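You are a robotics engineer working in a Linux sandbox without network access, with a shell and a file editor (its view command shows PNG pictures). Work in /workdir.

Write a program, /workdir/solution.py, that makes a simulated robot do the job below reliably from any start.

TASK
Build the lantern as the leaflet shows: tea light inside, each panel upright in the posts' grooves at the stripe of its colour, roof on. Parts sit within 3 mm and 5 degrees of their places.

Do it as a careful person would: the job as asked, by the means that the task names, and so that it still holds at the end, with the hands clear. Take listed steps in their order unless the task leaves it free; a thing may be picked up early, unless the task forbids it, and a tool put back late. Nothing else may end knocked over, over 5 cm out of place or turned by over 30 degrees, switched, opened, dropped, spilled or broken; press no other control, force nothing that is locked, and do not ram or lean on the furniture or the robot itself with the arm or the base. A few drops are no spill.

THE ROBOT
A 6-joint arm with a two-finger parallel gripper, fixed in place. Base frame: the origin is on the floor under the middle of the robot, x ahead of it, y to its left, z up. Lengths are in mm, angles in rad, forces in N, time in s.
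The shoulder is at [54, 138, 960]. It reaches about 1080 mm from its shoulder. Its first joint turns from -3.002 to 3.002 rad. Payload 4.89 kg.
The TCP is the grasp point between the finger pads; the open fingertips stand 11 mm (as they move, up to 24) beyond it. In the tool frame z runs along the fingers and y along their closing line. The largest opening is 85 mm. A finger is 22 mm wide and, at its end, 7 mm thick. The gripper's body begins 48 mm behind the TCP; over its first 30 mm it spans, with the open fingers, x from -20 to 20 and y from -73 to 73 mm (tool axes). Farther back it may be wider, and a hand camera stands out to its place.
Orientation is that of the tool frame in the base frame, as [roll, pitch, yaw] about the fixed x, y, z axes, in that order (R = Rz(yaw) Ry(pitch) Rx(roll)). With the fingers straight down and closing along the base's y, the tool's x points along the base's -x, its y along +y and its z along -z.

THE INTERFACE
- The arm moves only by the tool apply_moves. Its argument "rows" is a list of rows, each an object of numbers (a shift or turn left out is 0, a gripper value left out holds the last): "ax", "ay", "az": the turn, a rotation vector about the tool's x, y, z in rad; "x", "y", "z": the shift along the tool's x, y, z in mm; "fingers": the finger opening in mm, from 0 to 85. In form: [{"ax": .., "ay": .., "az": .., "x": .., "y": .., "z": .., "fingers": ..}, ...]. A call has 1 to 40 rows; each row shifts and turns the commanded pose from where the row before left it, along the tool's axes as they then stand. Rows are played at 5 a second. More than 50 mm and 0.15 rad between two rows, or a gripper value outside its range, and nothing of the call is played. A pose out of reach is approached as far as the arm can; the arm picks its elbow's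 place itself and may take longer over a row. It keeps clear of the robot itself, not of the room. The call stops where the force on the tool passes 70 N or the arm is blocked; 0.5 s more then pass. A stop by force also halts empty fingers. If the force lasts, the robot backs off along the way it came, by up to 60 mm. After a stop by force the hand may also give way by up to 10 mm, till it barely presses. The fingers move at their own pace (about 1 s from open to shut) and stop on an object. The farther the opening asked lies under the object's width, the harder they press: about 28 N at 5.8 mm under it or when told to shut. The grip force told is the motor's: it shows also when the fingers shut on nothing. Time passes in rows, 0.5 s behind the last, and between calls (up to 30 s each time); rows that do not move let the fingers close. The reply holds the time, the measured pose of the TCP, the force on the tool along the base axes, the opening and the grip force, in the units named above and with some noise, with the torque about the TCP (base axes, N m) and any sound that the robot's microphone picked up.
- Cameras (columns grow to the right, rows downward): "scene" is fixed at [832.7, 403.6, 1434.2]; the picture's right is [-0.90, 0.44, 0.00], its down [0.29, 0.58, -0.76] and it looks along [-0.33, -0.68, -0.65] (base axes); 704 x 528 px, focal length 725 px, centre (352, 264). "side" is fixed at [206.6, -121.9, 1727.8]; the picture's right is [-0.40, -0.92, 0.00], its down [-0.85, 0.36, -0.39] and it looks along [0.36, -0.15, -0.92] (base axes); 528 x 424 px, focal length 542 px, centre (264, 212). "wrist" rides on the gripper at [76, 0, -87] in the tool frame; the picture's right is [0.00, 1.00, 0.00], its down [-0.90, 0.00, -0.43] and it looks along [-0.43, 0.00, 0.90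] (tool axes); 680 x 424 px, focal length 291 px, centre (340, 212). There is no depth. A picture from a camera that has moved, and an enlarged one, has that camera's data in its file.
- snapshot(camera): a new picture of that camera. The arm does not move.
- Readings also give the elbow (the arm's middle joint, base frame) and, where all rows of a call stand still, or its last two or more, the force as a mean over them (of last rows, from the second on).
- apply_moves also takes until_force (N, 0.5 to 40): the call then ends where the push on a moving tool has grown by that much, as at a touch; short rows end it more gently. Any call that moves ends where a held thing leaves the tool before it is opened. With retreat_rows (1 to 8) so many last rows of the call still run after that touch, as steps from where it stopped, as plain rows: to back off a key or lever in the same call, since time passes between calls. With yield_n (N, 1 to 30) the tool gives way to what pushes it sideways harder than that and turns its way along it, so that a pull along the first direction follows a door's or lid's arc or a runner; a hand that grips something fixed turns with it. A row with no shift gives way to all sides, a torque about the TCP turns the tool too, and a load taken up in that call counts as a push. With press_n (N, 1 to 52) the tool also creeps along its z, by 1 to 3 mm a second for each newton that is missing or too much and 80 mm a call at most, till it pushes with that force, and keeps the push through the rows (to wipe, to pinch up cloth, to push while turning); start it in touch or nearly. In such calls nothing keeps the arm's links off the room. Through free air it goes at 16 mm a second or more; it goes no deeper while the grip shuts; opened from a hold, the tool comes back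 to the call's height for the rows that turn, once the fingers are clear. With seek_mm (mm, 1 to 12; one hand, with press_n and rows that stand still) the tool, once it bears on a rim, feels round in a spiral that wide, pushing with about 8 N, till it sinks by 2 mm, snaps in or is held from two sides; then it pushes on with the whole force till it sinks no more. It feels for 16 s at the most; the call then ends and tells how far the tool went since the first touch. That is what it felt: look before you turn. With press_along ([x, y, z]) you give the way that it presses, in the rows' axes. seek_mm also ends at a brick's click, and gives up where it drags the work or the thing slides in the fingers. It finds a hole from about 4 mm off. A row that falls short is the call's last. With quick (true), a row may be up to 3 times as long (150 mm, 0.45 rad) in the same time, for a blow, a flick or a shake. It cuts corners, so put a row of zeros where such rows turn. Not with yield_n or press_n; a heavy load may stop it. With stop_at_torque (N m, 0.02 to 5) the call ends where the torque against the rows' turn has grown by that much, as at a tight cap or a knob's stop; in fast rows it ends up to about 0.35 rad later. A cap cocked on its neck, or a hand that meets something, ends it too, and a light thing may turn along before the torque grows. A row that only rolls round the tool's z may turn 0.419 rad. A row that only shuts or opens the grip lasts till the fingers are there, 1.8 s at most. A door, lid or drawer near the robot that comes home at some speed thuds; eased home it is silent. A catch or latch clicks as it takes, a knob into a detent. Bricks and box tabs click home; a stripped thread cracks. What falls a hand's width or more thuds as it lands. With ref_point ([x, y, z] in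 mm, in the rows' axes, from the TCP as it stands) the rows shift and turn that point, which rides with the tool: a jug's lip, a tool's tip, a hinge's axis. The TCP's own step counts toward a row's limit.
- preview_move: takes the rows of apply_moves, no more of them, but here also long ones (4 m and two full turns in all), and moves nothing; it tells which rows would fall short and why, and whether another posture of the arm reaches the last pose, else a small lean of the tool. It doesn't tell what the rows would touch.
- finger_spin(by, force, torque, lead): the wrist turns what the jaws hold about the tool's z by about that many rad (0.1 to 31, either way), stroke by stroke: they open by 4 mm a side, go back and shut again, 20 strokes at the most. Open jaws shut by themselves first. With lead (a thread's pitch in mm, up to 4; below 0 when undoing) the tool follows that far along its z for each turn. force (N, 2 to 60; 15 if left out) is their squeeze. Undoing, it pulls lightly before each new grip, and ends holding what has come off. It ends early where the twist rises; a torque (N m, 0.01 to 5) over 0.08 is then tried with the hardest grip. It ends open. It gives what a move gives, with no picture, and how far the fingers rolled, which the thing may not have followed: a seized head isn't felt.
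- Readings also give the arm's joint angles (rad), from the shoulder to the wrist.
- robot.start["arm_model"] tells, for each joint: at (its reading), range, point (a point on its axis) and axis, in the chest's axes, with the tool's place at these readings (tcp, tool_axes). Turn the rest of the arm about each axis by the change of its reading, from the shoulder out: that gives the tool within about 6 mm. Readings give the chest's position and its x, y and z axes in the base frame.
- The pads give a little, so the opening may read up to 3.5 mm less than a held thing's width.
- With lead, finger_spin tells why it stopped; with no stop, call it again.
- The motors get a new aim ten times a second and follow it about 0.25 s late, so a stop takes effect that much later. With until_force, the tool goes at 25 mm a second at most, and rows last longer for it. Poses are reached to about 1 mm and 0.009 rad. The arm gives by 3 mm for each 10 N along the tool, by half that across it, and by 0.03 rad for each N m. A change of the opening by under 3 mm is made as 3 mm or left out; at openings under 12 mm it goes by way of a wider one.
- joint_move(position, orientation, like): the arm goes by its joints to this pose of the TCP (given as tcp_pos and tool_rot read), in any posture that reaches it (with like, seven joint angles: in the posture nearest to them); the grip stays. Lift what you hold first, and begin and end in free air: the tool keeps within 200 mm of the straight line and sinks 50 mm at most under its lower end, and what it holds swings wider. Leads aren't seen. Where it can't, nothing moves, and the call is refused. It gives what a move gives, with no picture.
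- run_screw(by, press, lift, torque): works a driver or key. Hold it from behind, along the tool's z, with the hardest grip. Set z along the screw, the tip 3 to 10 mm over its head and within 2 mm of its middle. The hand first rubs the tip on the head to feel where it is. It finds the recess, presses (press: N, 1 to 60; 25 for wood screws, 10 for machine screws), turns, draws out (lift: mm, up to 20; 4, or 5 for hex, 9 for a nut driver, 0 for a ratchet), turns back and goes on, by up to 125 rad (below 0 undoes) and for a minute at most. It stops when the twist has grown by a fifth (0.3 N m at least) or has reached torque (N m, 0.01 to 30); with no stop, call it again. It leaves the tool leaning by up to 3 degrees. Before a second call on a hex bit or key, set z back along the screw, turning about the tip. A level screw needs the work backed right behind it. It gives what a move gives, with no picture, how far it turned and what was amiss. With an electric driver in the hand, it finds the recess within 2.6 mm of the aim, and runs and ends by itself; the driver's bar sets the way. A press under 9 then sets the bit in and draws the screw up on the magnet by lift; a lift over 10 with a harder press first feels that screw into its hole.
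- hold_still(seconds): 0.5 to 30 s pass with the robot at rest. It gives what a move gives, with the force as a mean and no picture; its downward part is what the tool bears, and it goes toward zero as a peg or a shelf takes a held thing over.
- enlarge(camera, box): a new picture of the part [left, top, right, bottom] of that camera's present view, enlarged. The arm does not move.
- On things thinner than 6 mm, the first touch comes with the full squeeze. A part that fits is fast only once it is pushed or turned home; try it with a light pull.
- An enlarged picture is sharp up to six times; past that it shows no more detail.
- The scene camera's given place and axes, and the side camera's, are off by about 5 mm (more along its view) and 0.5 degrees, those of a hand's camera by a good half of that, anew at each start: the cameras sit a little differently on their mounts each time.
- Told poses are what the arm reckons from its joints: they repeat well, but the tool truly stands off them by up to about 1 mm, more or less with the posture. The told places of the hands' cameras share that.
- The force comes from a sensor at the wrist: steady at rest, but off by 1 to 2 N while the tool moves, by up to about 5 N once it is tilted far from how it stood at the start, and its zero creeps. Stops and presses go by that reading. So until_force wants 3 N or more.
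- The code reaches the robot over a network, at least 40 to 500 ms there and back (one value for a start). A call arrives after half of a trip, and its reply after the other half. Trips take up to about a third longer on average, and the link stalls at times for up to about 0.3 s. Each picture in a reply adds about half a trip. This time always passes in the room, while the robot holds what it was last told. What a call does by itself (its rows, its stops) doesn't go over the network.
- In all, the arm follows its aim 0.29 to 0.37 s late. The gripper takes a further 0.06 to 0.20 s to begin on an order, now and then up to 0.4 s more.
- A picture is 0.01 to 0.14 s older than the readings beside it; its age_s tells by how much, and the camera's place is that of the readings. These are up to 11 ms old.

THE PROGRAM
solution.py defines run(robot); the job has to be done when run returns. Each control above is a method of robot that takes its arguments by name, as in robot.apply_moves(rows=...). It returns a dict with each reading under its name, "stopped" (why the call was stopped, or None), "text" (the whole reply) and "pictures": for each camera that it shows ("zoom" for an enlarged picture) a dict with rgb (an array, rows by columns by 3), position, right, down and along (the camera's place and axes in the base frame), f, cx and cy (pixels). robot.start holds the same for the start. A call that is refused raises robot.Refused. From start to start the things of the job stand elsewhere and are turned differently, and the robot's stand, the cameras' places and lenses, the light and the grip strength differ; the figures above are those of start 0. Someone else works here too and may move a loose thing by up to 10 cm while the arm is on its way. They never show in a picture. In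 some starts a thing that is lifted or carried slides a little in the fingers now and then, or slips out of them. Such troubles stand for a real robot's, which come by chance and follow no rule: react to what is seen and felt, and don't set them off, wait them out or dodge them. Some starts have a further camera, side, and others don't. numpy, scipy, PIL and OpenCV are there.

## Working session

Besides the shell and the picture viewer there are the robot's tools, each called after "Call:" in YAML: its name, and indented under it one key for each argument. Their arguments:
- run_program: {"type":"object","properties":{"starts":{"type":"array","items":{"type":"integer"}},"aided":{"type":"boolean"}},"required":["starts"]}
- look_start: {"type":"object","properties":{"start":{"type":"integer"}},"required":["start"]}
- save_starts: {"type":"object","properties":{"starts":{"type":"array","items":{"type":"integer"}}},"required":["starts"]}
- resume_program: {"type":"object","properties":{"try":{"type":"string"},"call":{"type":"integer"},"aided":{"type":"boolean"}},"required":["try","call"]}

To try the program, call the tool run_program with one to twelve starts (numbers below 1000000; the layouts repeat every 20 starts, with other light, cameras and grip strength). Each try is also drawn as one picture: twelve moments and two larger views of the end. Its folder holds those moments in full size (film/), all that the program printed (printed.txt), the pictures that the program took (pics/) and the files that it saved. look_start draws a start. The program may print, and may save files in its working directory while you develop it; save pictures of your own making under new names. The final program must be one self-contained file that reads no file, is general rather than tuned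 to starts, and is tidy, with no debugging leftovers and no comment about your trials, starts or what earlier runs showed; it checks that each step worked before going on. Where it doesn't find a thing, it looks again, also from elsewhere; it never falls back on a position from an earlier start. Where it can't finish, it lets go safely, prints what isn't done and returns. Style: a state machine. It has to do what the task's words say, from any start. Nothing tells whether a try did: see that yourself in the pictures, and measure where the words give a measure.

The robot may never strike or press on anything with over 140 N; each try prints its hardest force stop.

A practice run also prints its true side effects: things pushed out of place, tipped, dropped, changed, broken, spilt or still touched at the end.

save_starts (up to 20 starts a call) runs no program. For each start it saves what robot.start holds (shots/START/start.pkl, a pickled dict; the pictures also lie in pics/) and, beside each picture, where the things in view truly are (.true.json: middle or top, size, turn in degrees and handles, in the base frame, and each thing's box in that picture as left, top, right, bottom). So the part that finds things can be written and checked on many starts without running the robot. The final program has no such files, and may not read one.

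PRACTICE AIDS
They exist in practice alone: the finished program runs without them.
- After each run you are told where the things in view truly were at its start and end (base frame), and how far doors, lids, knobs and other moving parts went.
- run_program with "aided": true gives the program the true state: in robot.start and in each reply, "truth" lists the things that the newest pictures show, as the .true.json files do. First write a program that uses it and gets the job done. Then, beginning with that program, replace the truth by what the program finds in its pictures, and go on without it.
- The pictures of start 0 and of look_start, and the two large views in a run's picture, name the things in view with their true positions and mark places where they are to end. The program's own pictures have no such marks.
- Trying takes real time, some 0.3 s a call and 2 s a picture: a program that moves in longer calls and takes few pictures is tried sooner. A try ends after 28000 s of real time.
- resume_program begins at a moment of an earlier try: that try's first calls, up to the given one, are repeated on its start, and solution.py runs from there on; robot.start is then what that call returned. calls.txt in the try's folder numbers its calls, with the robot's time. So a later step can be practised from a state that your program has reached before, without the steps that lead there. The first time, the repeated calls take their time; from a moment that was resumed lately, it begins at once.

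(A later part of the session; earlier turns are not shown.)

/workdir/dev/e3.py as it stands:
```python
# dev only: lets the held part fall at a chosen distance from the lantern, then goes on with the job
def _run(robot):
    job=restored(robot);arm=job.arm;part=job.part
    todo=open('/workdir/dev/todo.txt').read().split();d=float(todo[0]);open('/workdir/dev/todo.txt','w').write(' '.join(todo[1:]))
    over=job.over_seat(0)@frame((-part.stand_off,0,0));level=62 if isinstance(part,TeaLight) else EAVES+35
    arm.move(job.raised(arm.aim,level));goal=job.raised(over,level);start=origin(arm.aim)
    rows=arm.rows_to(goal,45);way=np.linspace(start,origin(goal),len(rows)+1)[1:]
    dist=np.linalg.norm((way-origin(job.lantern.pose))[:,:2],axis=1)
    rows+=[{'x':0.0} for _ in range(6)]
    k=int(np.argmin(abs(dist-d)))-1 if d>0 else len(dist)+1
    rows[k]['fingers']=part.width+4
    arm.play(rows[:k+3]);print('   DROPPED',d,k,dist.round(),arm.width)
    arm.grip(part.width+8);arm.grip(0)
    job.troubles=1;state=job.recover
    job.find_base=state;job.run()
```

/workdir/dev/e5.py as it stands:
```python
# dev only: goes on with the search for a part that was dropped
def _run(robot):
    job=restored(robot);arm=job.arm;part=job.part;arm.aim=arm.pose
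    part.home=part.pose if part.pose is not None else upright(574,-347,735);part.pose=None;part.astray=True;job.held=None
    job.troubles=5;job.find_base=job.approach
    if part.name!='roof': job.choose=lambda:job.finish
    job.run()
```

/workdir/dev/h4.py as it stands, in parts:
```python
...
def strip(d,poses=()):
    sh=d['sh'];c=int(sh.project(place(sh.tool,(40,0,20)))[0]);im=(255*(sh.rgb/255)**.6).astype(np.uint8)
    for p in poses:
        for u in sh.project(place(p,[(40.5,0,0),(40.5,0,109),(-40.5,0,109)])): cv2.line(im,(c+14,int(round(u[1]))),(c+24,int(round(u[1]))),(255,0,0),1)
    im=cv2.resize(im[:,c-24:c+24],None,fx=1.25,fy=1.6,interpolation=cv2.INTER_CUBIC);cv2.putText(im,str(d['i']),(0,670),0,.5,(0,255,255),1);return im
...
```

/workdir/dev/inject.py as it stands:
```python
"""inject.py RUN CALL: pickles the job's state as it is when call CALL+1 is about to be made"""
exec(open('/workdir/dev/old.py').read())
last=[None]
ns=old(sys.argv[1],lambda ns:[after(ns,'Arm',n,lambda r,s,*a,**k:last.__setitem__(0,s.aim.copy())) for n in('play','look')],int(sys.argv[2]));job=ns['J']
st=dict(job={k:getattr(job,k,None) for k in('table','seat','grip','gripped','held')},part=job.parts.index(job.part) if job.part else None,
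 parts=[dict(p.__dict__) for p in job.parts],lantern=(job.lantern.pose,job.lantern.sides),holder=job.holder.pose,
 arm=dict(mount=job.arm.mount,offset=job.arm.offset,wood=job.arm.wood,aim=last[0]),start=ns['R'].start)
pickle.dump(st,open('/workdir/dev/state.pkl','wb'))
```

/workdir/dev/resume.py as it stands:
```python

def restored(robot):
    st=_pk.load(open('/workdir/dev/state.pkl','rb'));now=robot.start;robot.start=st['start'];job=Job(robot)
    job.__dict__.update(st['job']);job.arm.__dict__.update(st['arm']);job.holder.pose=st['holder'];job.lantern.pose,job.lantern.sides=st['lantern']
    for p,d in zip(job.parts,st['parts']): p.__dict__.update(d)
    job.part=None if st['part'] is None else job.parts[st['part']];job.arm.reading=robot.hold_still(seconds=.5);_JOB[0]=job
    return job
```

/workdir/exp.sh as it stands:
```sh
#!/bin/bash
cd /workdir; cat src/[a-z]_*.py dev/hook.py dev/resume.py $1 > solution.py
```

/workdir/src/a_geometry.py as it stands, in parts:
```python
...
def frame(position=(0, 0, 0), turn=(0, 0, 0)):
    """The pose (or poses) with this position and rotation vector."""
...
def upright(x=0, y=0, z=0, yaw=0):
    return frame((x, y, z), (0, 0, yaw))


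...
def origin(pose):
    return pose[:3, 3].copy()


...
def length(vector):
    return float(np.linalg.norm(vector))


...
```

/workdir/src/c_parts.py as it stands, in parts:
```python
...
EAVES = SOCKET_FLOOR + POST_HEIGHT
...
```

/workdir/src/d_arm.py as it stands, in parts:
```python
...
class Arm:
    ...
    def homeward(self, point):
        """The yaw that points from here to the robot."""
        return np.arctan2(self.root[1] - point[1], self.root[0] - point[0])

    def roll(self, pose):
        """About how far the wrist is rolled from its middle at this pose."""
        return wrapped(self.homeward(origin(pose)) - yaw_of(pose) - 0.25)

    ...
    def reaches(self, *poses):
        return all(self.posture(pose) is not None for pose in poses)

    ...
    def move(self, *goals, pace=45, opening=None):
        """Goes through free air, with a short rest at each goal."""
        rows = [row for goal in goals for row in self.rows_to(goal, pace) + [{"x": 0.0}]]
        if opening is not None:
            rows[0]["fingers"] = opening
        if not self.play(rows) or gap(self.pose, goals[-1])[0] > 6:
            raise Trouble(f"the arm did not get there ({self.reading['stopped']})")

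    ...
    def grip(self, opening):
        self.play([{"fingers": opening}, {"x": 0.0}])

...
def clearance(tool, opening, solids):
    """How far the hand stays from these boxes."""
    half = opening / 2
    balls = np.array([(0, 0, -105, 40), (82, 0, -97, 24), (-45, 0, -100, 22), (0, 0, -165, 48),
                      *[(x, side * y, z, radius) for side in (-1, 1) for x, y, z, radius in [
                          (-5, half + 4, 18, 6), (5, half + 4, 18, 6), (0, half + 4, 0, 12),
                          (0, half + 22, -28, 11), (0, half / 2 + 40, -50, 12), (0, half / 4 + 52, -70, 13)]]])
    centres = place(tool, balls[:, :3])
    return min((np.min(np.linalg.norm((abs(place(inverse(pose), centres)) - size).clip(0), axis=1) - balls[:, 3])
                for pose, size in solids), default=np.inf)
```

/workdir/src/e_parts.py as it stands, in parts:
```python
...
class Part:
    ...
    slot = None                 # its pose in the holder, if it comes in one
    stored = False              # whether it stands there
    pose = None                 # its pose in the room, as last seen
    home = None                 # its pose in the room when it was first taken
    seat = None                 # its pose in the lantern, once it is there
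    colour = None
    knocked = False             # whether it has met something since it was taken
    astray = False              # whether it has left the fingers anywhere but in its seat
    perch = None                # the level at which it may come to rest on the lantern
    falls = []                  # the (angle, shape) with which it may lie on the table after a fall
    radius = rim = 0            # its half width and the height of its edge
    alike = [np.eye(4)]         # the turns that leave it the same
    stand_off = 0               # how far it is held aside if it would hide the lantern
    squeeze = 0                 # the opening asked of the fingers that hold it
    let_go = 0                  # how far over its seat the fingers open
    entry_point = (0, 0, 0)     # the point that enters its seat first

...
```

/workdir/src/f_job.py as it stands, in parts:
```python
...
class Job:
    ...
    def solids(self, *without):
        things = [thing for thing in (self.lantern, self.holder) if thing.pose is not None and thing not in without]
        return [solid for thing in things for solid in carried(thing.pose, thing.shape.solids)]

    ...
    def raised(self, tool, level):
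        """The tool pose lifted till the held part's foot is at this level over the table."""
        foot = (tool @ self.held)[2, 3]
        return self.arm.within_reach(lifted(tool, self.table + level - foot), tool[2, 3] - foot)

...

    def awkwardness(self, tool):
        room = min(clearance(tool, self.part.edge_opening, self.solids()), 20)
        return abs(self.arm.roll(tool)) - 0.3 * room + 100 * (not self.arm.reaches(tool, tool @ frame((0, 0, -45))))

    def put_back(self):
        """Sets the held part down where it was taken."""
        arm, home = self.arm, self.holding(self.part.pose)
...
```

View /workdir/runs/043_start33/film.png

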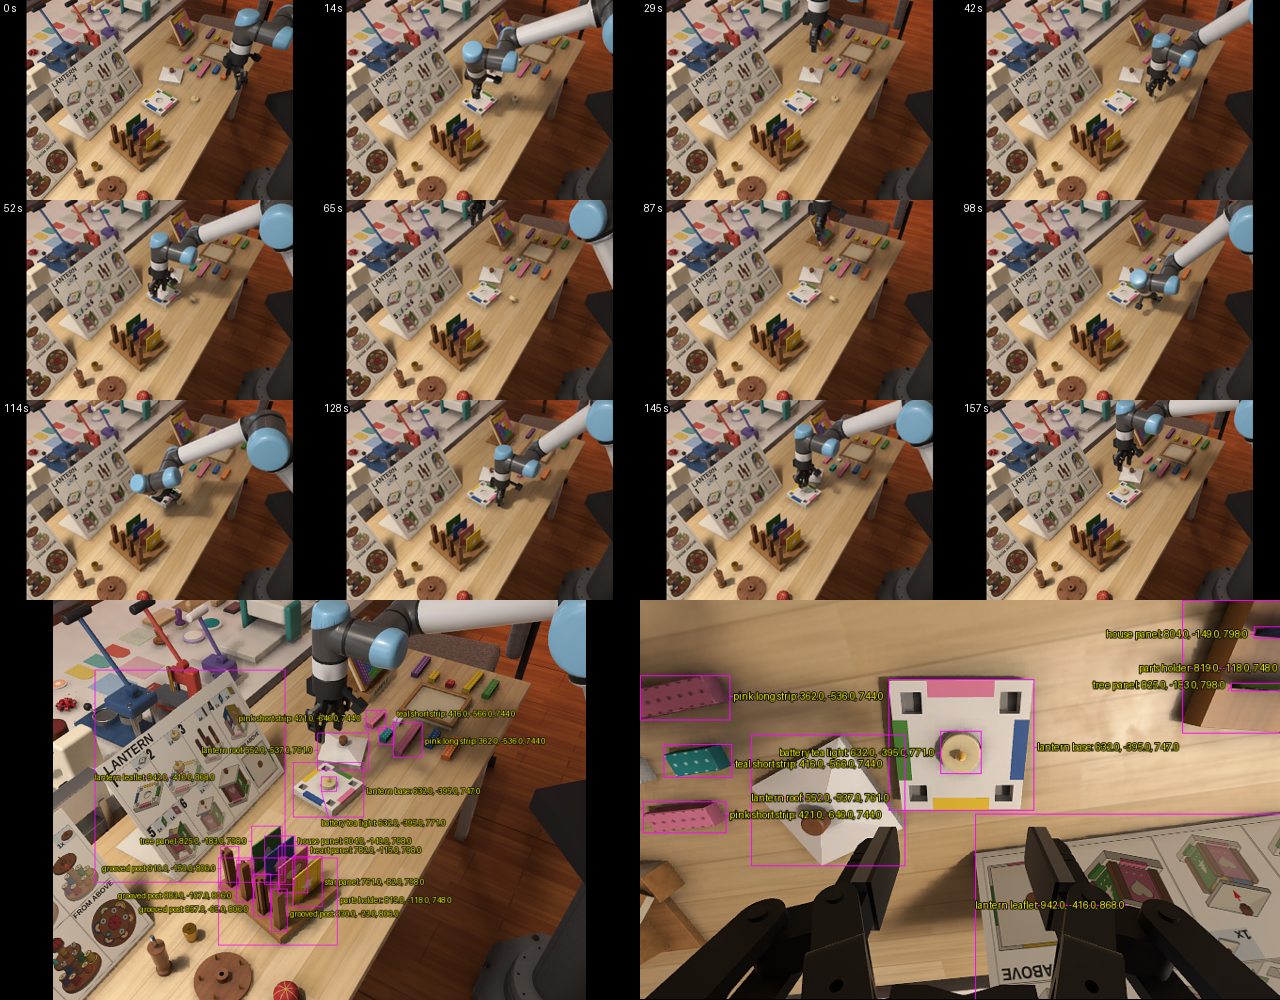

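```bash
cd /workdir && python3 - <<'EOF'
import glob,re,collections
c=collections.Counter();n=collections.Counter();starts=set()
for f in sorted(glob.glob('runs/*/out.txt')):
    run=f.split('/')[1]
    if int(run[:3])<16 or int(run[:3])>32: continue
    cur=None;st=None
    for l in open(f):
        m=re.match(r'\s*[\d.]+ (\w+) (.*)',l)
        if m:
            st=m.group(1);cur=m.group(2).split()[-1] if m.group(2).strip() else ''
            if st=='grasp': n[cur]+=1
        if 'left the tool' in l: c[cur,'left',st]+=1;print(run,cur,st,l.strip()[:100])
        if 'SLID' in l: c[cur,'slid',st]+=1;print(run,cur,st,l.strip()[:100])
print(n);print(c)
EOF
```

```text
016_start0 post lower held 0.8 [-0.24 -0.89  2.02] [ 0.001 -0.012 -0.002] SLID
016_start0 post insert held 0.78 [ 0.38 -0.71  1.7 ] [-0.001  0.018  0.002] SLID
016_start0 post lower held 0.91 [-0.   -0.78  1.47] [ 0.001 -0.005  0.   ] SLID
016_start0 panel lower held 0.69 [ 0.26 -0.77 -0.92] [-0.002  0.071 -0.004] SLID
016_start0 panel insert held 0.91 [ 0.7  -0.85  0.11] [-0.    -0.002 -0.004] SLID
016_start0 panel lower held 0.9 [ 0.13 -0.85  6.34] [-0.001 -0.002 -0.003] SLID
016_start0 roof lower held 0.33 [-0.72 -0.61 -0.05] [0.001 0.133 0.008] SLID
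016_start0 roof lower held 0.33 [-0.23 -0.73 -0.48] [0.001 0.148 0.002] SLID
016_start0 roof lower held 0.33 [-0.58 -0.55  0.1 ] [0.001 0.121 0.014] SLID
016_start0 roof lower held 0.34 [ 0.18 -0.54  0.05] [0.    0.142 0.005] SLID
016_start0 roof lower held 0.35 [-0.61 -0.62 -0.06] [0.001 0.126 0.012] SLID
016_start0 roof lower held 0.33 [ 0.21 -0.27  0.56] [0.    0.139 0.006] SLID
016_start0 roof lower held 0.34 [-0.72 -0.56 -0.02] [0.001 0.129 0.01 ] SLID
016_start0 roof lower held 0.31 [-0.51 -0.54  0.15] [0.001 0.125 0.012] SLID
016_start1 post lower held 0.91 [-0.63 -0.08  3.1 ] [0.    0.001 0.003] SLID
016_start1 panel insert held 0.75 [ 0.53 -0.07 -0.04] [-0.001  0.016  0.004] SLID
016_start1 panel insert held 0.79 [ 1.27 -0.04 -0.63] [-0.001  0.017  0.005] SLID
016_start1 panel lower held 0.7 [-0.71  0.46 -5.54] [-0.     0.103  0.   ] SLID
016_start1 panel lower held 0.61 [0.08 0.47 0.35] [ 0.     0.193 -0.001] SLID
016_start1 panel lower held 0.59 [-0.06  0.17 20.05] [ 0.002  0.024 -0.001] SLID
016_start1 panel insert held 0.75 [-0.68 -0.05 26.7 ] [-0.    -0.008  0.002] SLID
017_start6 panel lower #144 held 0.79 [ 1.2  1.2 40.7] [  -1. -105.    2.] SLID
017_start7 post lower #70 held 0.79 [ 0.2 -1.3 18.6] [-9.  4.  5.] SLID
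017_start7 panel lower #136 held 0.54 [-1.9  1.5 24.4] [-1. -2.  4.] SLID
018_start12 panel lower #159 held 0.78 [-3.1 -0.2 12.1] [  -0. -272.    7.] SLID
018_start12 panel lower #194 held 0.72 [ 0.4  0.2 37.6] [-2. 59.  3.] SLID
018_start12 panel lower #204 held 0.8 [-1.   0.2 -6.7] [ -2. 244.  -0.] SLID
018_start6 panel lower #137 held 0.77 [ 0.9  0.3 35.3] [ -0. -90.   3.] SLID
018_start6 panel insert slide 0.55 29.1 SLID
018_start6 panel lower #148 held 0.83 [-1.   0.3  5. ] [ 0. 14. -1.] SLID
018_start6 panel lower #157 held 0.7 [-1.8 -0.  17.9] [ -1. -40.   3.] SLID
018_start6 panel insert slide 0.6 30.4 SLID
018_start6 panel lower #167 held 0.75 [-1.   0.2  4.3] [ 0. 14.  1.] SLID
018_start7 panel lower #154 held 0.9 [ 0.4 -0.3  3.2] [-2. -4.  2.] SLID
018_start7 panel lower #175 held 0.8 [ 0.5 -0.2  6.5] [-0. -4. -4.] SLID
023_start11 light lower [34] STOP stopped in row 3: the held thing left the tool [-0.4, -0.1, -0.3] 0.9
023_start11 light lower lower: the arm did not get there (stopped in row 3: the held thing left the tool; the commanded pose
023_start14 panel lower #134 held 0.9 [ 0.3 -0.1  5.8] [ 3. -3. -1.] SLID
023_start9 post lower #90 held 0.9 [-0.6 -0.1  6.7] [-5.  0.  2.] SLID
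023_start9 panel lower #128 held 0.9 [-1.4  0.1  5.2] [ 4.  7. -4.] SLID
023_start9 panel lower #138 held 0.89 [-1.2  0.2  4.9] [ 4.  6. -4.] SLID
023_start9 panel lower #148 held 0.89 [-1.6  0.1  5.9] [ 4.  8. -3.] SLID
023_start9 panel lower #158 held 0.89 [-1.5  0.1  5.7] [ 4.  8. -4.] SLID
023_start9 panel lower #168 held 0.89 [-1.6  0.1  5.9] [ 4.  9. -3.] SLID
023_start9 panel lower #178 held 0.89 [-1.5  0.1  5.7] [ 4.  8. -3.] SLID
023_start9 panel lower #188 held 0.88 [-1.6  0.1  5.9] [ 4.  9. -3.] SLID
024_start17 panel lower #151 held 0.81 [ 0.4  0.1 19.5] [-1. -1. -5.] SLID
024_start18 panel lower #135 held 0.91 [-0.   0.1  7.4] [ 5. -1. -2.] SLID
024_start18 roof carry [232] STOP stopped in row 12: the held thing left the tool [0.1, 0.7, 0.5] 0.0
024_start18 roof carry carry: the arm did not get there (stopped in row 12: the held thing left the tool; the commanded pos
024_start9 panel lower #128 held 0.95 [-0.   0.1 11.9] [ 1. -4. -1.] SLID
024_start9 panel lower #152 held 0.81 [-0.1 -0.  11.9] [-2.  1. -0.] SLID
028_start34 light grasp [57] STOP stopped in row 1: the held thing left the tool [0.7, 0.1, 0.3] 34.0
028_start34 light grasp [69] STOP stopped in row 2: the held thing left the tool [0.0, 0.3, 1.8] 30.4
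030_start40 light lower #100 held 0.83 [-0.1 -0.2  2.9] [  0. -23.   0.] SLID
030_start40 post lower #119 held 0.87 [-0.1 -0.2 11.9] [-2.  3.  1.] SLID
030_start40 post lower #157 held 0.91 [ 0.3 -0.1 10.8] [1. 6. 1.] SLID
030_start43 post lower #55 held 0.99 [-0.2 -0.4 21.2] [ 1. -2. -1.] SLID
030_start43 panel lower #154 held 0.7 [-0.5 -0.   5.4] [ 1.  1. -6.] SLID
030_start45 post enter slide 0.81 2.7 SLID
030_start45 post lower #112 held 0.97 [-0.3 -0.1  2.8] [-3. -6.  3.] SLID
030_start45 panel lower #154 held 0.9 [-0.2  0.1 24.5] [ 0. -0. -2.] SLID
030_start47 post lower #66 held 0.89 [-0.3 -0.2  3.1] [ 1. -0.  1.] SLID
030_start47 post lower #104 held 0.84 [-0.7 -0.   2.6] [-1.  5.  2.] SLID
030_start47 roof carry [237] STOP stopped in row 7: the held thing left the tool [-0.3, 0.2, 0.1] 0.0
030_start47 roof carry carry: the arm did not get there (stopped in row 7: the held thing left the tool; the commanded pose
031_start48 light grasp [45] STOP stopped in row 5: the held thing left the tool [0.1, 0.0, 0.1] 33.2
031_start48 light lower #69 held 0.87 [ 0.1 -0.1  4.9] [ -0. -18.  -0.] SLID
031_start48 post lower #89 held 0.94 [-0.7 -0.2  3.5] [ 0. -6.  1.] SLID
031_start48 panel lower #165 held 0.91 [-0.4  0.1  7.5] [ 3.  1. -1.] SLID
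031_start48 panel lower #234 held 0.82 [-1.2 -0.   6.3] [5. 0. 0.] SLID
031_start49 panel lower #154 held 0.79 [-0.6 -0.1 11.4] [-2. -1.  5.] SLID
031_start52 post lower #74 held 0.87 [-0.3  0.2  2.8] [-3. -7.  4.] SLID
031_start52 post lower #112 held 0.91 [-0.6  0.2 25.4] [-1. -3.  3.] SLID
031_start52 panel lower #131 held 0.78 [-0.5  0.1  4.4] [-1.  1. -5.] SLID
031_start52 panel lower #154 held 0.68 [-0.   0.2 18.9] [ 4. -1.  1.] SLID
031_start52 panel enter slide 0.77 4.8 SLID
031_start54 panel lower #161 held 0.81 [-0.2 -0.2  4.3] [ 0. -1. -0.] SLID
031_start57 panel lower #154 held 0.91 [-0.1  0.1 12.5] [-1. -0. -2.] SLID
032_start61 post lower #74 held 0.94 [-0.1  0.   2.7] [-1.  1.  2.] SLID
032_start61 post lower #112 held 0.91 [-0.3  0.1  4.7] [-3.  8.  1.] SLID
032_start61 panel lower #177 held 0.83 [ 0.4 -0.1 15. ] [  3. -20.   3.] SLID
032_start61 roof carry [226] STOP stopped in row 10: the held thing left the tool [0.1, -0.4, -0.7] 0.0
032_start61 roof carry carry: the arm did not get there (stopped in row 10: the held thing left the tool; the commanded pos
032_start63 post lower #93 held 0.96 [-0.2 -0.   3.9] [-0.  5. -0.] SLID
032_start63 roof carry [226] STOP stopped in row 1: the held thing left the tool [1.0, -0.2, -0.7] 0.0
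032_start63 roof carry carry: the arm did not get there (stopped in row 1: the held thing left the tool; the commanded pose
032_start65 post lower #93 held 0.84 [-0.8 -0.1  2.7] [-0.  3.  1.] SLID
032_start65 roof carry [226] STOP stopped in row 5: the held thing left the tool [0.3, 0.0, -0.4] 0.0
032_start65 roof carry carry: the arm did not get there (stopped in row 5: the held thing left the tool; the commanded pose
032_start66 panel lower #185 held 0.82 [0.4 0.2 4. ] [ 3.  0. -9.] SLID
032_start67 post lower #93 held 0.87 [-0.4 -0.1  3.5] [-1.  1.  1.] SLID
032_start67 panel lower #131 held 0.93 [-0.5 -0.2 15.9] [-2.  1.  1.] SLID
032_start70 post lower #70 held 0.91 [-0.6  0.  24.2] [ 2.  4. -1.] SLID
032_start70 post lower #127 held 0.96 [0.1 0.  3.6] [-4. -7.  2.] SLID
032_start71 post lower #93 held 0.96 [-0.4  0.1  3.1] [-3.  1.  1.] SLID
032_start71 panel thread #208 held 0.81 [-0.5 -0.   7. ] [-0.  1. -0.] SLID
032_start71 panel lower #214 held 0.76 [0.  0.2 6.9] [ 1.  1. -6.] SLID
032_start71 panel enter slide 0.83 6.0 SLID
Counter({'post': 216, 'panel': 201, 'light': 87, 'roof': 55})
Counter({('panel', 'slid', 'lower'): 41, ('post', 'slid', 'lower'): 22, ('roof', 'left', 'carry'): 10, ('roof', 'slid', 'lower'): 8, ('panel', 'slid', 'insert'): 6, ('light', 'left', 'grasp'): 3, ('light', 'left', 'lower'): 2, ('light', 'slid', 'lower'): 2, ('panel', 'slid', 'enter'): 2, ('post', 'slid', 'insert'): 1, ('post', 'slid', 'enter'): 1, ('panel', 'slid', 'thread'): 1})
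```

```bash
cd /workdir && python3 - <<'EOF'
import re
def sub(f,a,b):
    s=open(f).read();assert s.count(a)==1,(f,a,s.count(a));open(f,'w').write(s.replace(a,b))
sub('src/d_arm.py',"(0, 0, -165, 48),","(0, 0, -165, 48), (0, 0, -250, 75),")
sub('src/e_parts.py',"    perch = None                # the level","    perch = 0                   # the level")
sub('src/f_job.py','''    def awkwardness(self, tool):
        room = min(clearance(tool, self.part.edge_opening, self.solids()), 20)
        return abs(self.arm.roll(tool)) - 0.3 * room + 100 * (not self.arm.reaches(tool, tool @ frame((0, 0, -45))))
''','''    def awkwardness(self, tool):
        """A slanting hand wants room, and its wrist on the robot's side, away from the leaflet."""
        arm, room = self.arm, min(clearance(tool, self.part.edge_opening, self.solids()), 20)
        outwards = (upright(yaw=-arm.homeward(origin(tool))) @ tool)[0, 2]
        return abs(arm.roll(tool)) + 4 * outwards - 0.3 * room + 100 * (not arm.reaches(tool, tool @ frame((0, 0, -45))))
''')
EOF
grep -n "roof" runs/024_start18/out.txt | head -20; sed -n 228,244p runs/024_start18/calls.txt; python3 dev/inject.py 024_start18 232 2>&1 | tail -3; ./exp.sh dev/e5.py
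```

```text
181: 344.6 approach roof
182:   FOUND roof 0.95 [ 405. -462.  736.] 71
184: 351.8 grasp roof
186: 359.9 carry roof
189: 363.0 recover roof
190: 364.9 inspect roof
192:inspect: the roof does not sit in its place
193: 367.4 recover roof
194: 369.0 approach roof
195:approach: the roof is not to be seen
196: 391.4 recover roof
197: 394.3 approach roof
198:approach: the roof is not to be seen
199: 416.7 recover roof
200: 419.4 approach roof
201:approach: the roof is not to be seen
202: 441.9 recover roof
203: 444.6 approach roof
204:approach: the roof is not to be seen
205: 466.9 recover roof
228 353.5 s apply_moves
229 356.2 s apply_moves
230 358.1 s apply_moves
231 359.9 s apply_moves
232 363.0 s apply_moves
233 364.9 s apply_moves
234 365.1 s snapshot
235 365.4 s snapshot
236 367.4 s apply_moves
237 367.6 s enlarge
238 369.0 s apply_moves
239 371.1 s apply_moves
240 371.3 s snapshot
241 371.6 s enlarge
242 371.9 s enlarge
243 372.2 s enlarge
244 374.5 s apply_moves
```

Call:
resume_program:
  try: "runs/024_start18"
  call: 238

```text
start 18: the program ran to its end; ended at 474 s after 74 calls; force stops 0; side effects: none; picture: runs/044_start18/film.png
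truly, at the start (base frame, mm): lantern base middle [508.0, -272.0, 747.0], turned -73.0 degrees; grooved post middle [726.0, -13.0, 806.0], turned -151.0 degrees; grooved post middle [774.0, -100.0, 806.0], turned -151.0 degrees; grooved post middle [750.0, -56.0, 806.0], turned 29.0 degrees; grooved post middle [799.0, -144.0, 806.0], turned -61.0 degrees; heart panel middle [673.0, -103.0, 798.0], turned -151.0 degrees; tree panel middle [712.0, -173.0, 798.0], turned -151.0 degrees; star panel middle [653.0, -68.0, 798.0], turned -151.0 degrees; house panel middle [692.0, -138.0, 798.0], turned -151.0 degrees; battery tea light middle [296.0, -271.0, 753.0], turned -133.0 degrees; lantern roof middle [406.0, -460.0, 761.0], turned -109.0 degrees; parts holder middle [709.0, -108.0, 748.0], turned -151.0 degrees; pincushion top middle [707.0, 120.0, 754.0], turned 45.0 degrees; brass thumb nut middle [866.0, -53.0, 758.0], turned -135.0 degrees; upper tier middle [817.0, 53.0, 747.0], turned -135.0 degrees; lantern leaflet middle [764.0, -426.0, 868.0], turned -140.0 degrees
truly, at the end (base frame, mm): lantern base middle [508.0, -272.0, 747.0], turned -73.0 degrees; grooved post middle [564.0, -302.0, 806.0], turned 107.0 degrees; grooved post middle [538.0, -216.0, 806.0], turned -163.0 degrees; grooved post middle [478.0, -328.0, 806.0], turned 16.0 degrees; grooved post middle [452.0, -242.0, 806.0], turned -73.0 degrees; heart panel middle [465.0, -285.0, 814.0], turned 107.0 degrees; tree panel middle [521.0, -316.0, 814.0], turned -163.0 degrees; star panel middle [551.0, -259.0, 814.0], turned 107.0 degrees; house panel middle [495.0, -229.0, 814.0], turned -164.0 degrees; battery tea light middle [508.0, -273.0, 771.0], turned -117.0 degrees; lantern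 roof middle [508.0, -271.0, 887.0], turned 107.0 degrees; lantern leaflet middle [764.0, -427.0, 868.0], turned -140.0 degrees; parts holder middle [709.0, -108.0, 748.0], turned -151.0 degrees
The lantern is built.
```

```bash
cd /workdir && cat runs/044_start18/out.txt
```

```text
 370.2 approach roof
   FOUND roof 0.91 [ 445. -492.  784.] 144 lean 2.47
 407.4 set_upright roof
   w 12.0 20.8
   [47] STOP stopped in row 4: touch [-1.3, 2.2, 0.1] 12.0
 428.6 approach roof
   FOUND roof 0.92 [ 409. -462.  736.] 62 lean 0.00
   #57 part 0.93 [1.4 0.5 0.4] [ 2.  3. -1.]
 440.8 grasp roof
   w 23.6 20.9
 448.9 withdraw roof
 457.8 carry roof
 460.4 lower roof
   #64 held 0.93 [ 0.  -0.  -0.4] [2. 1. 2.] 
   L 0.89 [-0.9  0.3] 2
 464.5 enter roof
   slide 0.92 0.0 
 466.2 insert roof
   [70] STOP stopped in row 4: touch [0.1, 0.5, 0.9] 23.6
   in [ 1.  -0.1  0.5] [ 1. -4.  4.] [0.1, 0.5, 0.9]
 467.9 release roof
 469.8 inspect roof
   #73 check 1.0 [ 0.4 -0.2  0.5] [0. 2. 3.]
 471.7 choose roof
 471.7 finish 
The lantern is built.
```

View /workdir/runs/044_start18/film.png

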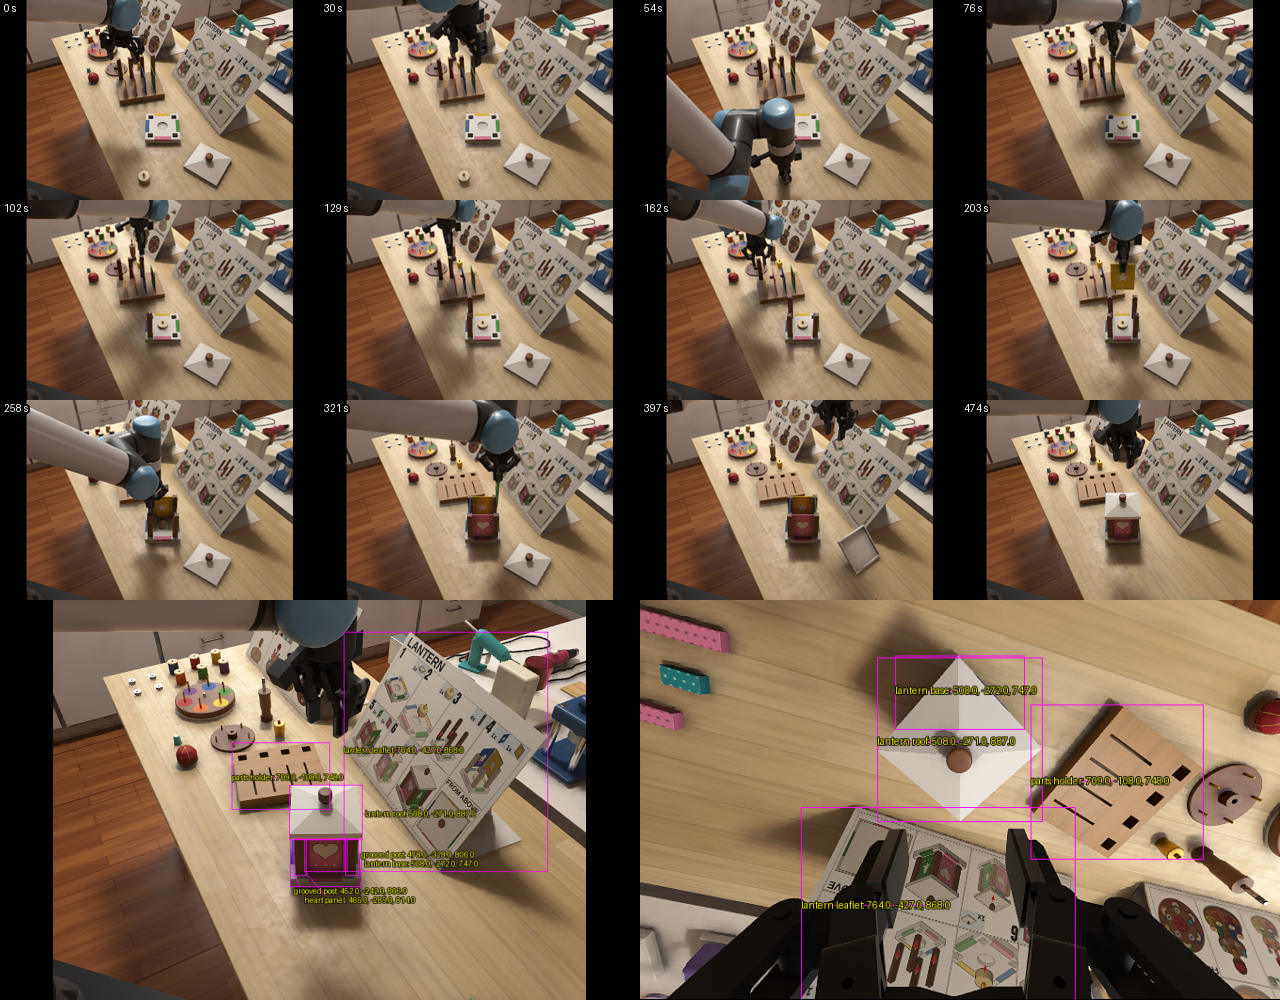

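```bash
cd /workdir && python3 dev/inject.py 024_start18 231 2>&1 | tail -3; echo "150 125 105 90 75" > dev/todo.txt; ./exp.sh dev/e3.py
```

```text
(no output)
```

Call:
resume_program:
  try: "runs/024_start18"
  call: 231

```text
start 18: the program ran to its end; ended at 418 s after 38 calls; force stops 0; side effects: none; picture: runs/045_start18/film.png
truly, at the start (base frame, mm): lantern base middle [508.0, -272.0, 747.0], turned -73.0 degrees; grooved post middle [726.0, -13.0, 806.0], turned -151.0 degrees; grooved post middle [774.0, -100.0, 806.0], turned -151.0 degrees; grooved post middle [750.0, -56.0, 806.0], turned 29.0 degrees; grooved post middle [799.0, -144.0, 806.0], turned -61.0 degrees; heart panel middle [673.0, -103.0, 798.0], turned -151.0 degrees; tree panel middle [712.0, -173.0, 798.0], turned -151.0 degrees; star panel middle [653.0, -68.0, 798.0], turned -151.0 degrees; house panel middle [692.0, -138.0, 798.0], turned -151.0 degrees; battery tea light middle [296.0, -271.0, 753.0], turned -133.0 degrees; lantern roof middle [406.0, -460.0, 761.0], turned -109.0 degrees; parts holder middle [709.0, -108.0, 748.0], turned -151.0 degrees; pincushion top middle [707.0, 120.0, 754.0], turned 45.0 degrees; brass thumb nut middle [866.0, -53.0, 758.0], turned -135.0 degrees; upper tier middle [817.0, 53.0, 747.0], turned -135.0 degrees; lantern leaflet middle [764.0, -426.0, 868.0], turned -140.0 degrees
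truly, at the end (base frame, mm): lantern base middle [508.0, -272.0, 747.0], turned -73.0 degrees; grooved post middle [564.0, -303.0, 806.0], turned 107.0 degrees; grooved post middle [538.0, -217.0, 806.0], turned -163.0 degrees; grooved post middle [478.0, -328.0, 806.0], turned 16.0 degrees; grooved post middle [452.0, -242.0, 806.0], turned -74.0 degrees; heart panel middle [465.0, -285.0, 814.0], turned 106.0 degrees; tree panel middle [521.0, -316.0, 814.0], turned -163.0 degrees; star panel middle [551.0, -260.0, 814.0], turned 106.0 degrees; house panel middle [496.0, -229.0, 814.0], turned -164.0 degrees; battery tea light middle [508.0, -273.0, 771.0], turned -117.0 degrees; lantern roof middle [509.0, -273.0, 887.0], turned -74.0 degrees; lantern leaflet middle [764.0, -426.0, 868.0], turned -140.0 degrees; parts holder middle [709.0, -108.0, 748.0], turned -151.0 degrees
The lantern is built.
```

Call:
resume_program:
  try: "runs/024_start18"
  call: 231

```text
start 18: the program ran to its end; ended at 446 s after 58 calls; force stops 0; side effects: none; picture: runs/046_start18/film.png
truly, at the start (base frame, mm): lantern base middle [508.0, -272.0, 747.0], turned -73.0 degrees; grooved post middle [726.0, -13.0, 806.0], turned -151.0 degrees; grooved post middle [774.0, -100.0, 806.0], turned -151.0 degrees; grooved post middle [750.0, -56.0, 806.0], turned 29.0 degrees; grooved post middle [799.0, -144.0, 806.0], turned -61.0 degrees; heart panel middle [673.0, -103.0, 798.0], turned -151.0 degrees; tree panel middle [712.0, -173.0, 798.0], turned -151.0 degrees; star panel middle [653.0, -68.0, 798.0], turned -151.0 degrees; house panel middle [692.0, -138.0, 798.0], turned -151.0 degrees; battery tea light middle [296.0, -271.0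, 753.0], turned -133.0 degrees; lantern roof middle [406.0, -460.0, 761.0], turned -109.0 degrees; parts holder middle [709.0, -108.0, 748.0], turned -151.0 degrees; pincushion top middle [707.0, 120.0, 754.0], turned 45.0 degrees; brass thumb nut middle [866.0, -53.0, 758.0], turned -135.0 degrees; upper tier middle [817.0, 53.0, 747.0], turned -135.0 degrees; lantern leaflet middle [764.0, -426.0, 868.0], turned -140.0 degrees
truly, at the end (base frame, mm): lantern base middle [508.0, -272.0, 747.0], turned -73.0 degrees; grooved post middle [564.0, -303.0, 806.0], turned 107.0 degrees; grooved post middle [538.0, -217.0, 806.0], turned -163.0 degrees; grooved post middle [478.0, -328.0, 806.0], turned 16.0 degrees; grooved post middle [452.0, -242.0, 806.0], turned -73.0 degrees; heart panel middle [465.0, -285.0, 814.0], turned 106.0 degrees; tree panel middle [521.0, -316.0, 814.0], turned -163.0 degrees; star panel middle [551.0, -260.0, 814.0], turned 106.0 degrees; house panel middle [496.0, -229.0, 814.0], turned -164.0 degrees; battery tea light middle [508.0, -273.0, 771.0], turned -117.0 degrees; lantern roof middle [509.0, -272.0, 887.0], turned -73.0 degrees; lantern leaflet middle [764.0, -426.0, 868.0], turned -140.0 degrees; parts holder middle [709.0, -108.0, 748.0], turned -151.0 degrees
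The lantern is built.
```

Call:
resume_program:
  try: "runs/024_start18"
  call: 231

```text
start 18: the program ran to its end; ended at 363 s after 2 calls; force stops 0; side effects: none; picture: runs/047_start18/film.png
truly, at the start (base frame, mm): lantern base middle [508.0, -272.0, 747.0], turned -73.0 degrees; grooved post middle [726.0, -13.0, 806.0], turned -151.0 degrees; grooved post middle [774.0, -100.0, 806.0], turned -151.0 degrees; grooved post middle [750.0, -56.0, 806.0], turned 29.0 degrees; grooved post middle [799.0, -144.0, 806.0], turned -61.0 degrees; heart panel middle [673.0, -103.0, 798.0], turned -151.0 degrees; tree panel middle [712.0, -173.0, 798.0], turned -151.0 degrees; star panel middle [653.0, -68.0, 798.0], turned -151.0 degrees; house panel middle [692.0, -138.0, 798.0], turned -151.0 degrees; battery tea light middle [296.0, -271.0, 753.0], turned -133.0 degrees; lantern roof middle [406.0, -460.0, 761.0], turned -109.0 degrees; parts holder middle [709.0, -108.0, 748.0], turned -151.0 degrees; pincushion top middle [707.0, 120.0, 754.0], turned 45.0 degrees; brass thumb nut middle [866.0, -53.0, 758.0], turned -135.0 degrees; upper tier middle [817.0, 53.0, 747.0], turned -135.0 degrees; lantern leaflet middle [764.0, -426.0, 868.0], turned -140.0 degrees
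truly, at the end (base frame, mm): lantern base middle [508.0, -272.0, 747.0], turned -73.0 degrees; grooved post middle [564.0, -303.0, 806.0], turned 107.0 degrees; grooved post middle [538.0, -217.0, 806.0], turned -163.0 degrees; grooved post middle [478.0, -328.0, 806.0], turned 16.0 degrees; grooved post middle [452.0, -242.0, 806.0], turned -73.0 degrees; heart panel middle [465.0, -285.0, 814.0], turned 106.0 degrees; tree panel middle [521.0, -316.0, 814.0], turned -163.0 degrees; star panel middle [551.0, -260.0, 814.0], turned 106.0 degrees; house panel middle [496.0, -229.0, 814.0], turned -164.0 degrees; battery tea light middle [508.0, -273.0, 771.0], turned -117.0 degrees; lantern roof middle [401.0, -458.0, 761.0], turned -107.0 degrees; teal short strip middle [275.0, -566.0, 744.0], turned -136.0 degrees; pink long strip middle [221.0, -536.0, 744.0], turned -134.0 degrees; pink short strip middle [280.0, -646.0, 744.0], turned -138.0 degrees; white square middle [221.0, -621.0, 744.0], turned -138.0 degrees; blue short strip middle [153.0, -519.0, 744.0], turned -133.0 degrees
```

```bash
cd /workdir && for r in 045 046 047; do echo == $r; grep -v -E "^ +[0-9.]+ (carry|lower|enter|insert|release|choose|recover)|check|slide|  L |   w " runs/${r}_start18/out.txt | cut -c1-170; done
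```

```text
== 045
   [3] KEY heard thud
   DROPPED 150.0 0 [171. 129.  89.  54.  41.] 27.6
 369.7 inspect roof
inspect: the roof does not sit in its place
 375.5 approach roof
   FOUND roof 0.97 [ 404. -460.  736.] 74 lean 0.00
   #21 part 1.0 [1.  0.7 0.5] [ 2.  3. -1.]
 384.6 grasp roof
 392.6 withdraw roof
   #28 held 0.93 [ 0.3 -0.  -0.4] [-3.  1. -0.] 
   [34] STOP stopped in row 5: touch [0.5, 0.9, 0.8] 23.6
   in [-0.3 -0.6  0.7] [-3.  4. -3.] [0.5, 0.9, 0.8]
 413.6 inspect roof
 415.5 finish 
The lantern is built.
== 046
   [3] KEY heard thud
   DROPPED 125.0 0 [171. 129.  89.  54.  41.] 27.6
 369.7 inspect roof
inspect: the roof does not sit in its place
 375.4 approach roof
   FOUND roof 0.98 [ 404. -460.  736.] 74 lean 0.00
   #21 part 0.99 [1.5 0.8 0.5] [ 2.  2. -1.]
 384.6 grasp roof
 392.7 withdraw roof
   [26] STOP stopped in row 12: the held thing left the tool [0.2, 0.6, 0.3] 0.0
withdraw: the roof sticks
 397.6 inspect roof
inspect: the roof does not sit in its place
 404.2 approach roof
   FOUND roof 0.97 [ 402. -463.  736.] 73 lean 0.00
   #41 part 0.99 [1.6 0.5 0.4] [ 3.  2. -1.]
 413.0 grasp roof
 421.2 withdraw roof
   #48 held 0.93 [ 0.1 -0.  -0.2] [-2.  1.  0.] 
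   [54] STOP stopped in row 4: touch [0.0, 0.5, 1.2] 23.6
   in [ 0.2 -1.7  0.8] [-1.  5. -2.] [0.0, 0.5, 1.2]
 442.1 inspect roof
 444.0 finish 
The lantern is built.
== 047
   [2] STOP stopped in row 5: the held thing left the tool [0.2, 0.8, 0.4] 0.0
Traceback (most recent call last):
  File "solution.py", line 1462, in run
    try: _run(_Rec(robot))
         ~~~~^^^^^^^^^^^^^
  File "solution.py", line 1478, in _run
    arm.move(job.raised(arm.aim,level));goal=job.raised(over,level);start=origin(arm.aim)
    ~~~~~~~~^^^^^^^^^^^^^^^^^^^^^^^^^^^
  File "solution.py", line 667, in move
    raise Trouble(f"the arm did not get there ({self.reading['stopped']})")
<run_path>.Trouble: the arm did not get there (stopped in row 5: the held thing left the tool; the commanded pose is now the measured one)
```

```bash
cd /workdir && cat > dev/e3.py <<'EOF'
# dev only: lets the held part fall at a chosen distance from the lantern, then goes on with the job
def _run(robot):
    job=restored(robot);arm=job.arm;part=job.part;part.home=part.pose
    todo=open('/workdir/dev/todo.txt').read().split();d=float(todo[0]);open('/workdir/dev/todo.txt','w').write(' '.join(todo[1:]))
    level=EAVES+35 if d>0 else 62;d=abs(d)
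    try:
        arm.move(job.raised(arm.aim,level));start=origin(arm.aim);way=(origin(job.lantern.pose)-start)*(1,1,0)
        arm.move(frame(way*(1-d/length(way)))@arm.aim@frame(turn=(0,TILT,0)));arm.grip(part.width+8);print('   DROPPED',d);arm.grip(0)
    except Trouble as t: print('   natural',t)
    job.troubles=1;arm.aim=arm.pose
    if part.name!='roof': job.choose=lambda:job.finish
    job.find_base=job.recover;job.run()
TILT=0
EOF
echo "110 95 80 65" > dev/todo.txt; ./exp.sh dev/e3.py
cat > dev/o.sh <<'EOF'
#!/bin/bash
for r in "$@"; do echo == $r; grep -v -E "^ +[0-9.]+ (carry|lower|enter|insert|release|choose|recover|grasp|withdraw|inspect)|check|slide|  L |   w |held 0|   in |part [01]" /workdir/runs/${r}_start*/out.txt | cut -c1-170; done
EOF
chmod +x dev/o.sh
```

```text
(no output)
```

Call:
resume_program:
  try: "runs/024_start18"
  call: 231

```text
start 18: the program ran to its end; ended at 483 s after 89 calls; force stops 0; side effects: none; picture: runs/048_start18/film.png
truly, at the start (base frame, mm): lantern base middle [508.0, -272.0, 747.0], turned -73.0 degrees; grooved post middle [726.0, -13.0, 806.0], turned -151.0 degrees; grooved post middle [774.0, -100.0, 806.0], turned -151.0 degrees; grooved post middle [750.0, -56.0, 806.0], turned 29.0 degrees; grooved post middle [799.0, -144.0, 806.0], turned -61.0 degrees; heart panel middle [673.0, -103.0, 798.0], turned -151.0 degrees; tree panel middle [712.0, -173.0, 798.0], turned -151.0 degrees; star panel middle [653.0, -68.0, 798.0], turned -151.0 degrees; house panel middle [692.0, -138.0, 798.0], turned -151.0 degrees; battery tea light middle [296.0, -271.0, 753.0], turned -133.0 degrees; lantern roof middle [406.0, -460.0, 761.0], turned -109.0 degrees; parts holder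 middle [709.0, -108.0, 748.0], turned -151.0 degrees; pincushion top middle [707.0, 120.0, 754.0], turned 45.0 degrees; brass thumb nut middle [866.0, -53.0, 758.0], turned -135.0 degrees; upper tier middle [817.0, 53.0, 747.0], turned -135.0 degrees; lantern leaflet middle [764.0, -426.0, 868.0], turned -140.0 degrees
truly, at the end (base frame, mm): lantern base middle [508.0, -272.0, 747.0], turned -73.0 degrees; grooved post middle [564.0, -303.0, 806.0], turned 107.0 degrees; grooved post middle [538.0, -217.0, 806.0], turned -163.0 degrees; grooved post middle [478.0, -328.0, 806.0], turned 17.0 degrees; grooved post middle [452.0, -242.0, 806.0], turned -73.0 degrees; heart panel middle [465.0, -285.0, 814.0], turned 107.0 degrees; tree panel middle [521.0, -315.0, 814.0], turned -163.0 degrees; star panel middle [551.0, -260.0, 814.0], turned 107.0 degrees; house panel middle [496.0, -229.0, 814.0], turned -164.0 degrees; battery tea light middle [509.0, -273.0, 771.0], turned -117.0 degrees; lantern roof middle [509.0, -273.0, 887.0], turned 106.0 degrees; lantern leaflet middle [764.0, -426.0, 868.0], turned -140.0 degrees; parts holder middle [709.0, -108.0, 748.0], turned -151.0 degrees
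The lantern is built.
```

Call:
resume_program:
  try: "runs/024_start18"
  call: 231

```text
start 18: the program ran to its end; ended at 534 s after 127 calls; force stops 0; side effects: none; picture: runs/049_start18/film.png
truly, at the start (base frame, mm): lantern base middle [508.0, -272.0, 747.0], turned -73.0 degrees; grooved post middle [726.0, -13.0, 806.0], turned -151.0 degrees; grooved post middle [774.0, -100.0, 806.0], turned -151.0 degrees; grooved post middle [750.0, -56.0, 806.0], turned 29.0 degrees; grooved post middle [799.0, -144.0, 806.0], turned -61.0 degrees; heart panel middle [673.0, -103.0, 798.0], turned -151.0 degrees; tree panel middle [712.0, -173.0, 798.0], turned -151.0 degrees; star panel middle [653.0, -68.0, 798.0], turned -151.0 degrees; house panel middle [692.0, -138.0, 798.0], turned -151.0 degrees; battery tea light middle [296.0, -271.0, 753.0], turned -133.0 degrees; lantern roof middle [406.0, -460.0, 761.0], turned -109.0 degrees; parts holder middle [709.0, -108.0, 748.0], turned -151.0 degrees; pincushion top middle [707.0, 120.0, 754.0], turned 45.0 degrees; brass thumb nut middle [866.0, -53.0, 758.0], turned -135.0 degrees; upper tier middle [817.0, 53.0, 747.0], turned -135.0 degrees; lantern leaflet middle [764.0, -426.0, 868.0], turned -140.0 degrees
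truly, at the end (base frame, mm): lantern base middle [508.0, -272.0, 747.0], turned -73.0 degrees; grooved post middle [564.0, -303.0, 806.0], turned 107.0 degrees; grooved post middle [538.0, -217.0, 806.0], turned -163.0 degrees; grooved post middle [478.0, -328.0, 806.0], turned 16.0 degrees; grooved post middle [452.0, -242.0, 806.0], turned -73.0 degrees; heart panel middle [465.0, -285.0, 814.0], turned 106.0 degrees; tree panel middle [521.0, -316.0, 814.0], turned -163.0 degrees; star panel middle [551.0, -260.0, 814.0], turned 106.0 degrees; house panel middle [495.0, -229.0, 814.0], turned -164.0 degrees; battery tea light middle [508.0, -273.0, 771.0], turned -117.0 degrees; lantern roof middle [507.0, -273.0, 887.0], turned 107.0 degrees; lantern leaflet middle [764.0, -426.0, 868.0], turned -140.0 degrees; parts holder middle [709.0, -108.0, 748.0], turned -151.0 degrees
The lantern is built.
```

Call:
resume_program:
  try: "runs/024_start18"
  call: 231

```text
start 18: the program ran to its end; ended at 478 s after 83 calls; force stops 0; side effects: none; picture: runs/050_start18/film.png
truly, at the start (base frame, mm): lantern base middle [508.0, -272.0, 747.0], turned -73.0 degrees; grooved post middle [726.0, -13.0, 806.0], turned -151.0 degrees; grooved post middle [774.0, -100.0, 806.0], turned -151.0 degrees; grooved post middle [750.0, -56.0, 806.0], turned 29.0 degrees; grooved post middle [799.0, -144.0, 806.0], turned -61.0 degrees; heart panel middle [673.0, -103.0, 798.0], turned -151.0 degrees; tree panel middle [712.0, -173.0, 798.0], turned -151.0 degrees; star panel middle [653.0, -68.0, 798.0], turned -151.0 degrees; house panel middle [692.0, -138.0, 798.0], turned -151.0 degrees; battery tea light middle [296.0, -271.0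, 753.0], turned -133.0 degrees; lantern roof middle [406.0, -460.0, 761.0], turned -109.0 degrees; parts holder middle [709.0, -108.0, 748.0], turned -151.0 degrees; pincushion top middle [707.0, 120.0, 754.0], turned 45.0 degrees; brass thumb nut middle [866.0, -53.0, 758.0], turned -135.0 degrees; upper tier middle [817.0, 53.0, 747.0], turned -135.0 degrees; lantern leaflet middle [764.0, -426.0, 868.0], turned -140.0 degrees
truly, at the end (base frame, mm): lantern base middle [508.0, -272.0, 747.0], turned -73.0 degrees; grooved post middle [564.0, -303.0, 806.0], turned 107.0 degrees; grooved post middle [538.0, -217.0, 806.0], turned -163.0 degrees; grooved post middle [478.0, -328.0, 806.0], turned 16.0 degrees; grooved post middle [452.0, -242.0, 806.0], turned -73.0 degrees; heart panel middle [465.0, -285.0, 814.0], turned 107.0 degrees; tree panel middle [521.0, -315.0, 814.0], turned -164.0 degrees; star panel middle [551.0, -260.0, 814.0], turned 107.0 degrees; house panel middle [496.0, -229.0, 814.0], turned -164.0 degrees; battery tea light middle [508.0, -273.0, 771.0], turned -117.0 degrees; lantern roof middle [508.0, -273.0, 887.0], turned -163.0 degrees; lantern leaflet middle [764.0, -426.0, 868.0], turned -140.0 degrees; parts holder middle [709.0, -108.0, 748.0], turned -151.0 degrees
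The lantern is built.
```

```bash
cd /workdir && dev/o.sh 048 049 050
```

```text
== 048
   DROPPED 110.0
inspect: the roof does not sit in its place
 376.0 approach roof
   FOUND roof 0.97 [ 405. -469.  784.] 80 lean 2.46
 415.7 set_upright roof
   [61] STOP stopped in row 4: touch [-1.3, 2.1, 0.3] 12.0
 437.3 approach roof
   FOUND roof 0.93 [ 401. -465.  736.] 57 lean 0.00
   [85] STOP stopped in row 4: touch [-0.4, 0.5, 1.2] 23.6
 481.2 finish 
The lantern is built.
== 049
   [3] STOP stopped in row 4: the held thing left the tool [0.4, 0.5, 0.3] 0.0
   natural the arm did not get there (stopped in row 4: the held thing left the tool; the commanded pose is now the measured one)
inspect: the roof does not sit in its place
 372.6 approach roof
   FOUND roof 0.85 [ 436. -492.  783.] -129 lean 2.47
 409.5 set_upright roof
   [53] STOP stopped in row 23: the held thing left the tool [0.4, 1.3, -0.1] 0.0
   [53] KEY heard thud
set_upright: the arm did not get there (stopped in row 23: the held thing left the tool; the commanded pose is now the measured one)
 427.1 approach roof
   FOUND roof 0.79 [ 356. -639.  784.] -119 lean 2.47
 463.7 set_upright roof
   [99] STOP stopped in row 4: touch [-0.8, 2.6, 0.0] 12.0
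 489.8 approach roof
   FOUND roof 0.97 [ 400. -457.  736.] 26 lean 0.00
   [123] STOP stopped in row 4: touch [0.4, 0.8, 1.4] 24.0
 532.2 finish 
The lantern is built.
== 050
   [3] STOP stopped in row 4: the held thing left the tool [0.0, 0.5, 0.4] 0.0
   natural the arm did not get there (stopped in row 4: the held thing left the tool; the commanded pose is now the measured one)
inspect: the roof does not sit in its place
 372.5 approach roof
   FOUND roof 0.81 [ 435. -497.  788.] 173 lean 2.47
 410.5 set_upright roof
   [56] STOP stopped in row 4: touch [-1.1, 1.8, -0.5] 12.0
 432.7 approach roof
   FOUND roof 0.91 [ 404. -462.  736.] 64 lean 0.00
   [79] STOP stopped in row 4: touch [0.3, 0.7, 0.8] 23.6
 475.5 finish 
The lantern is built.
```

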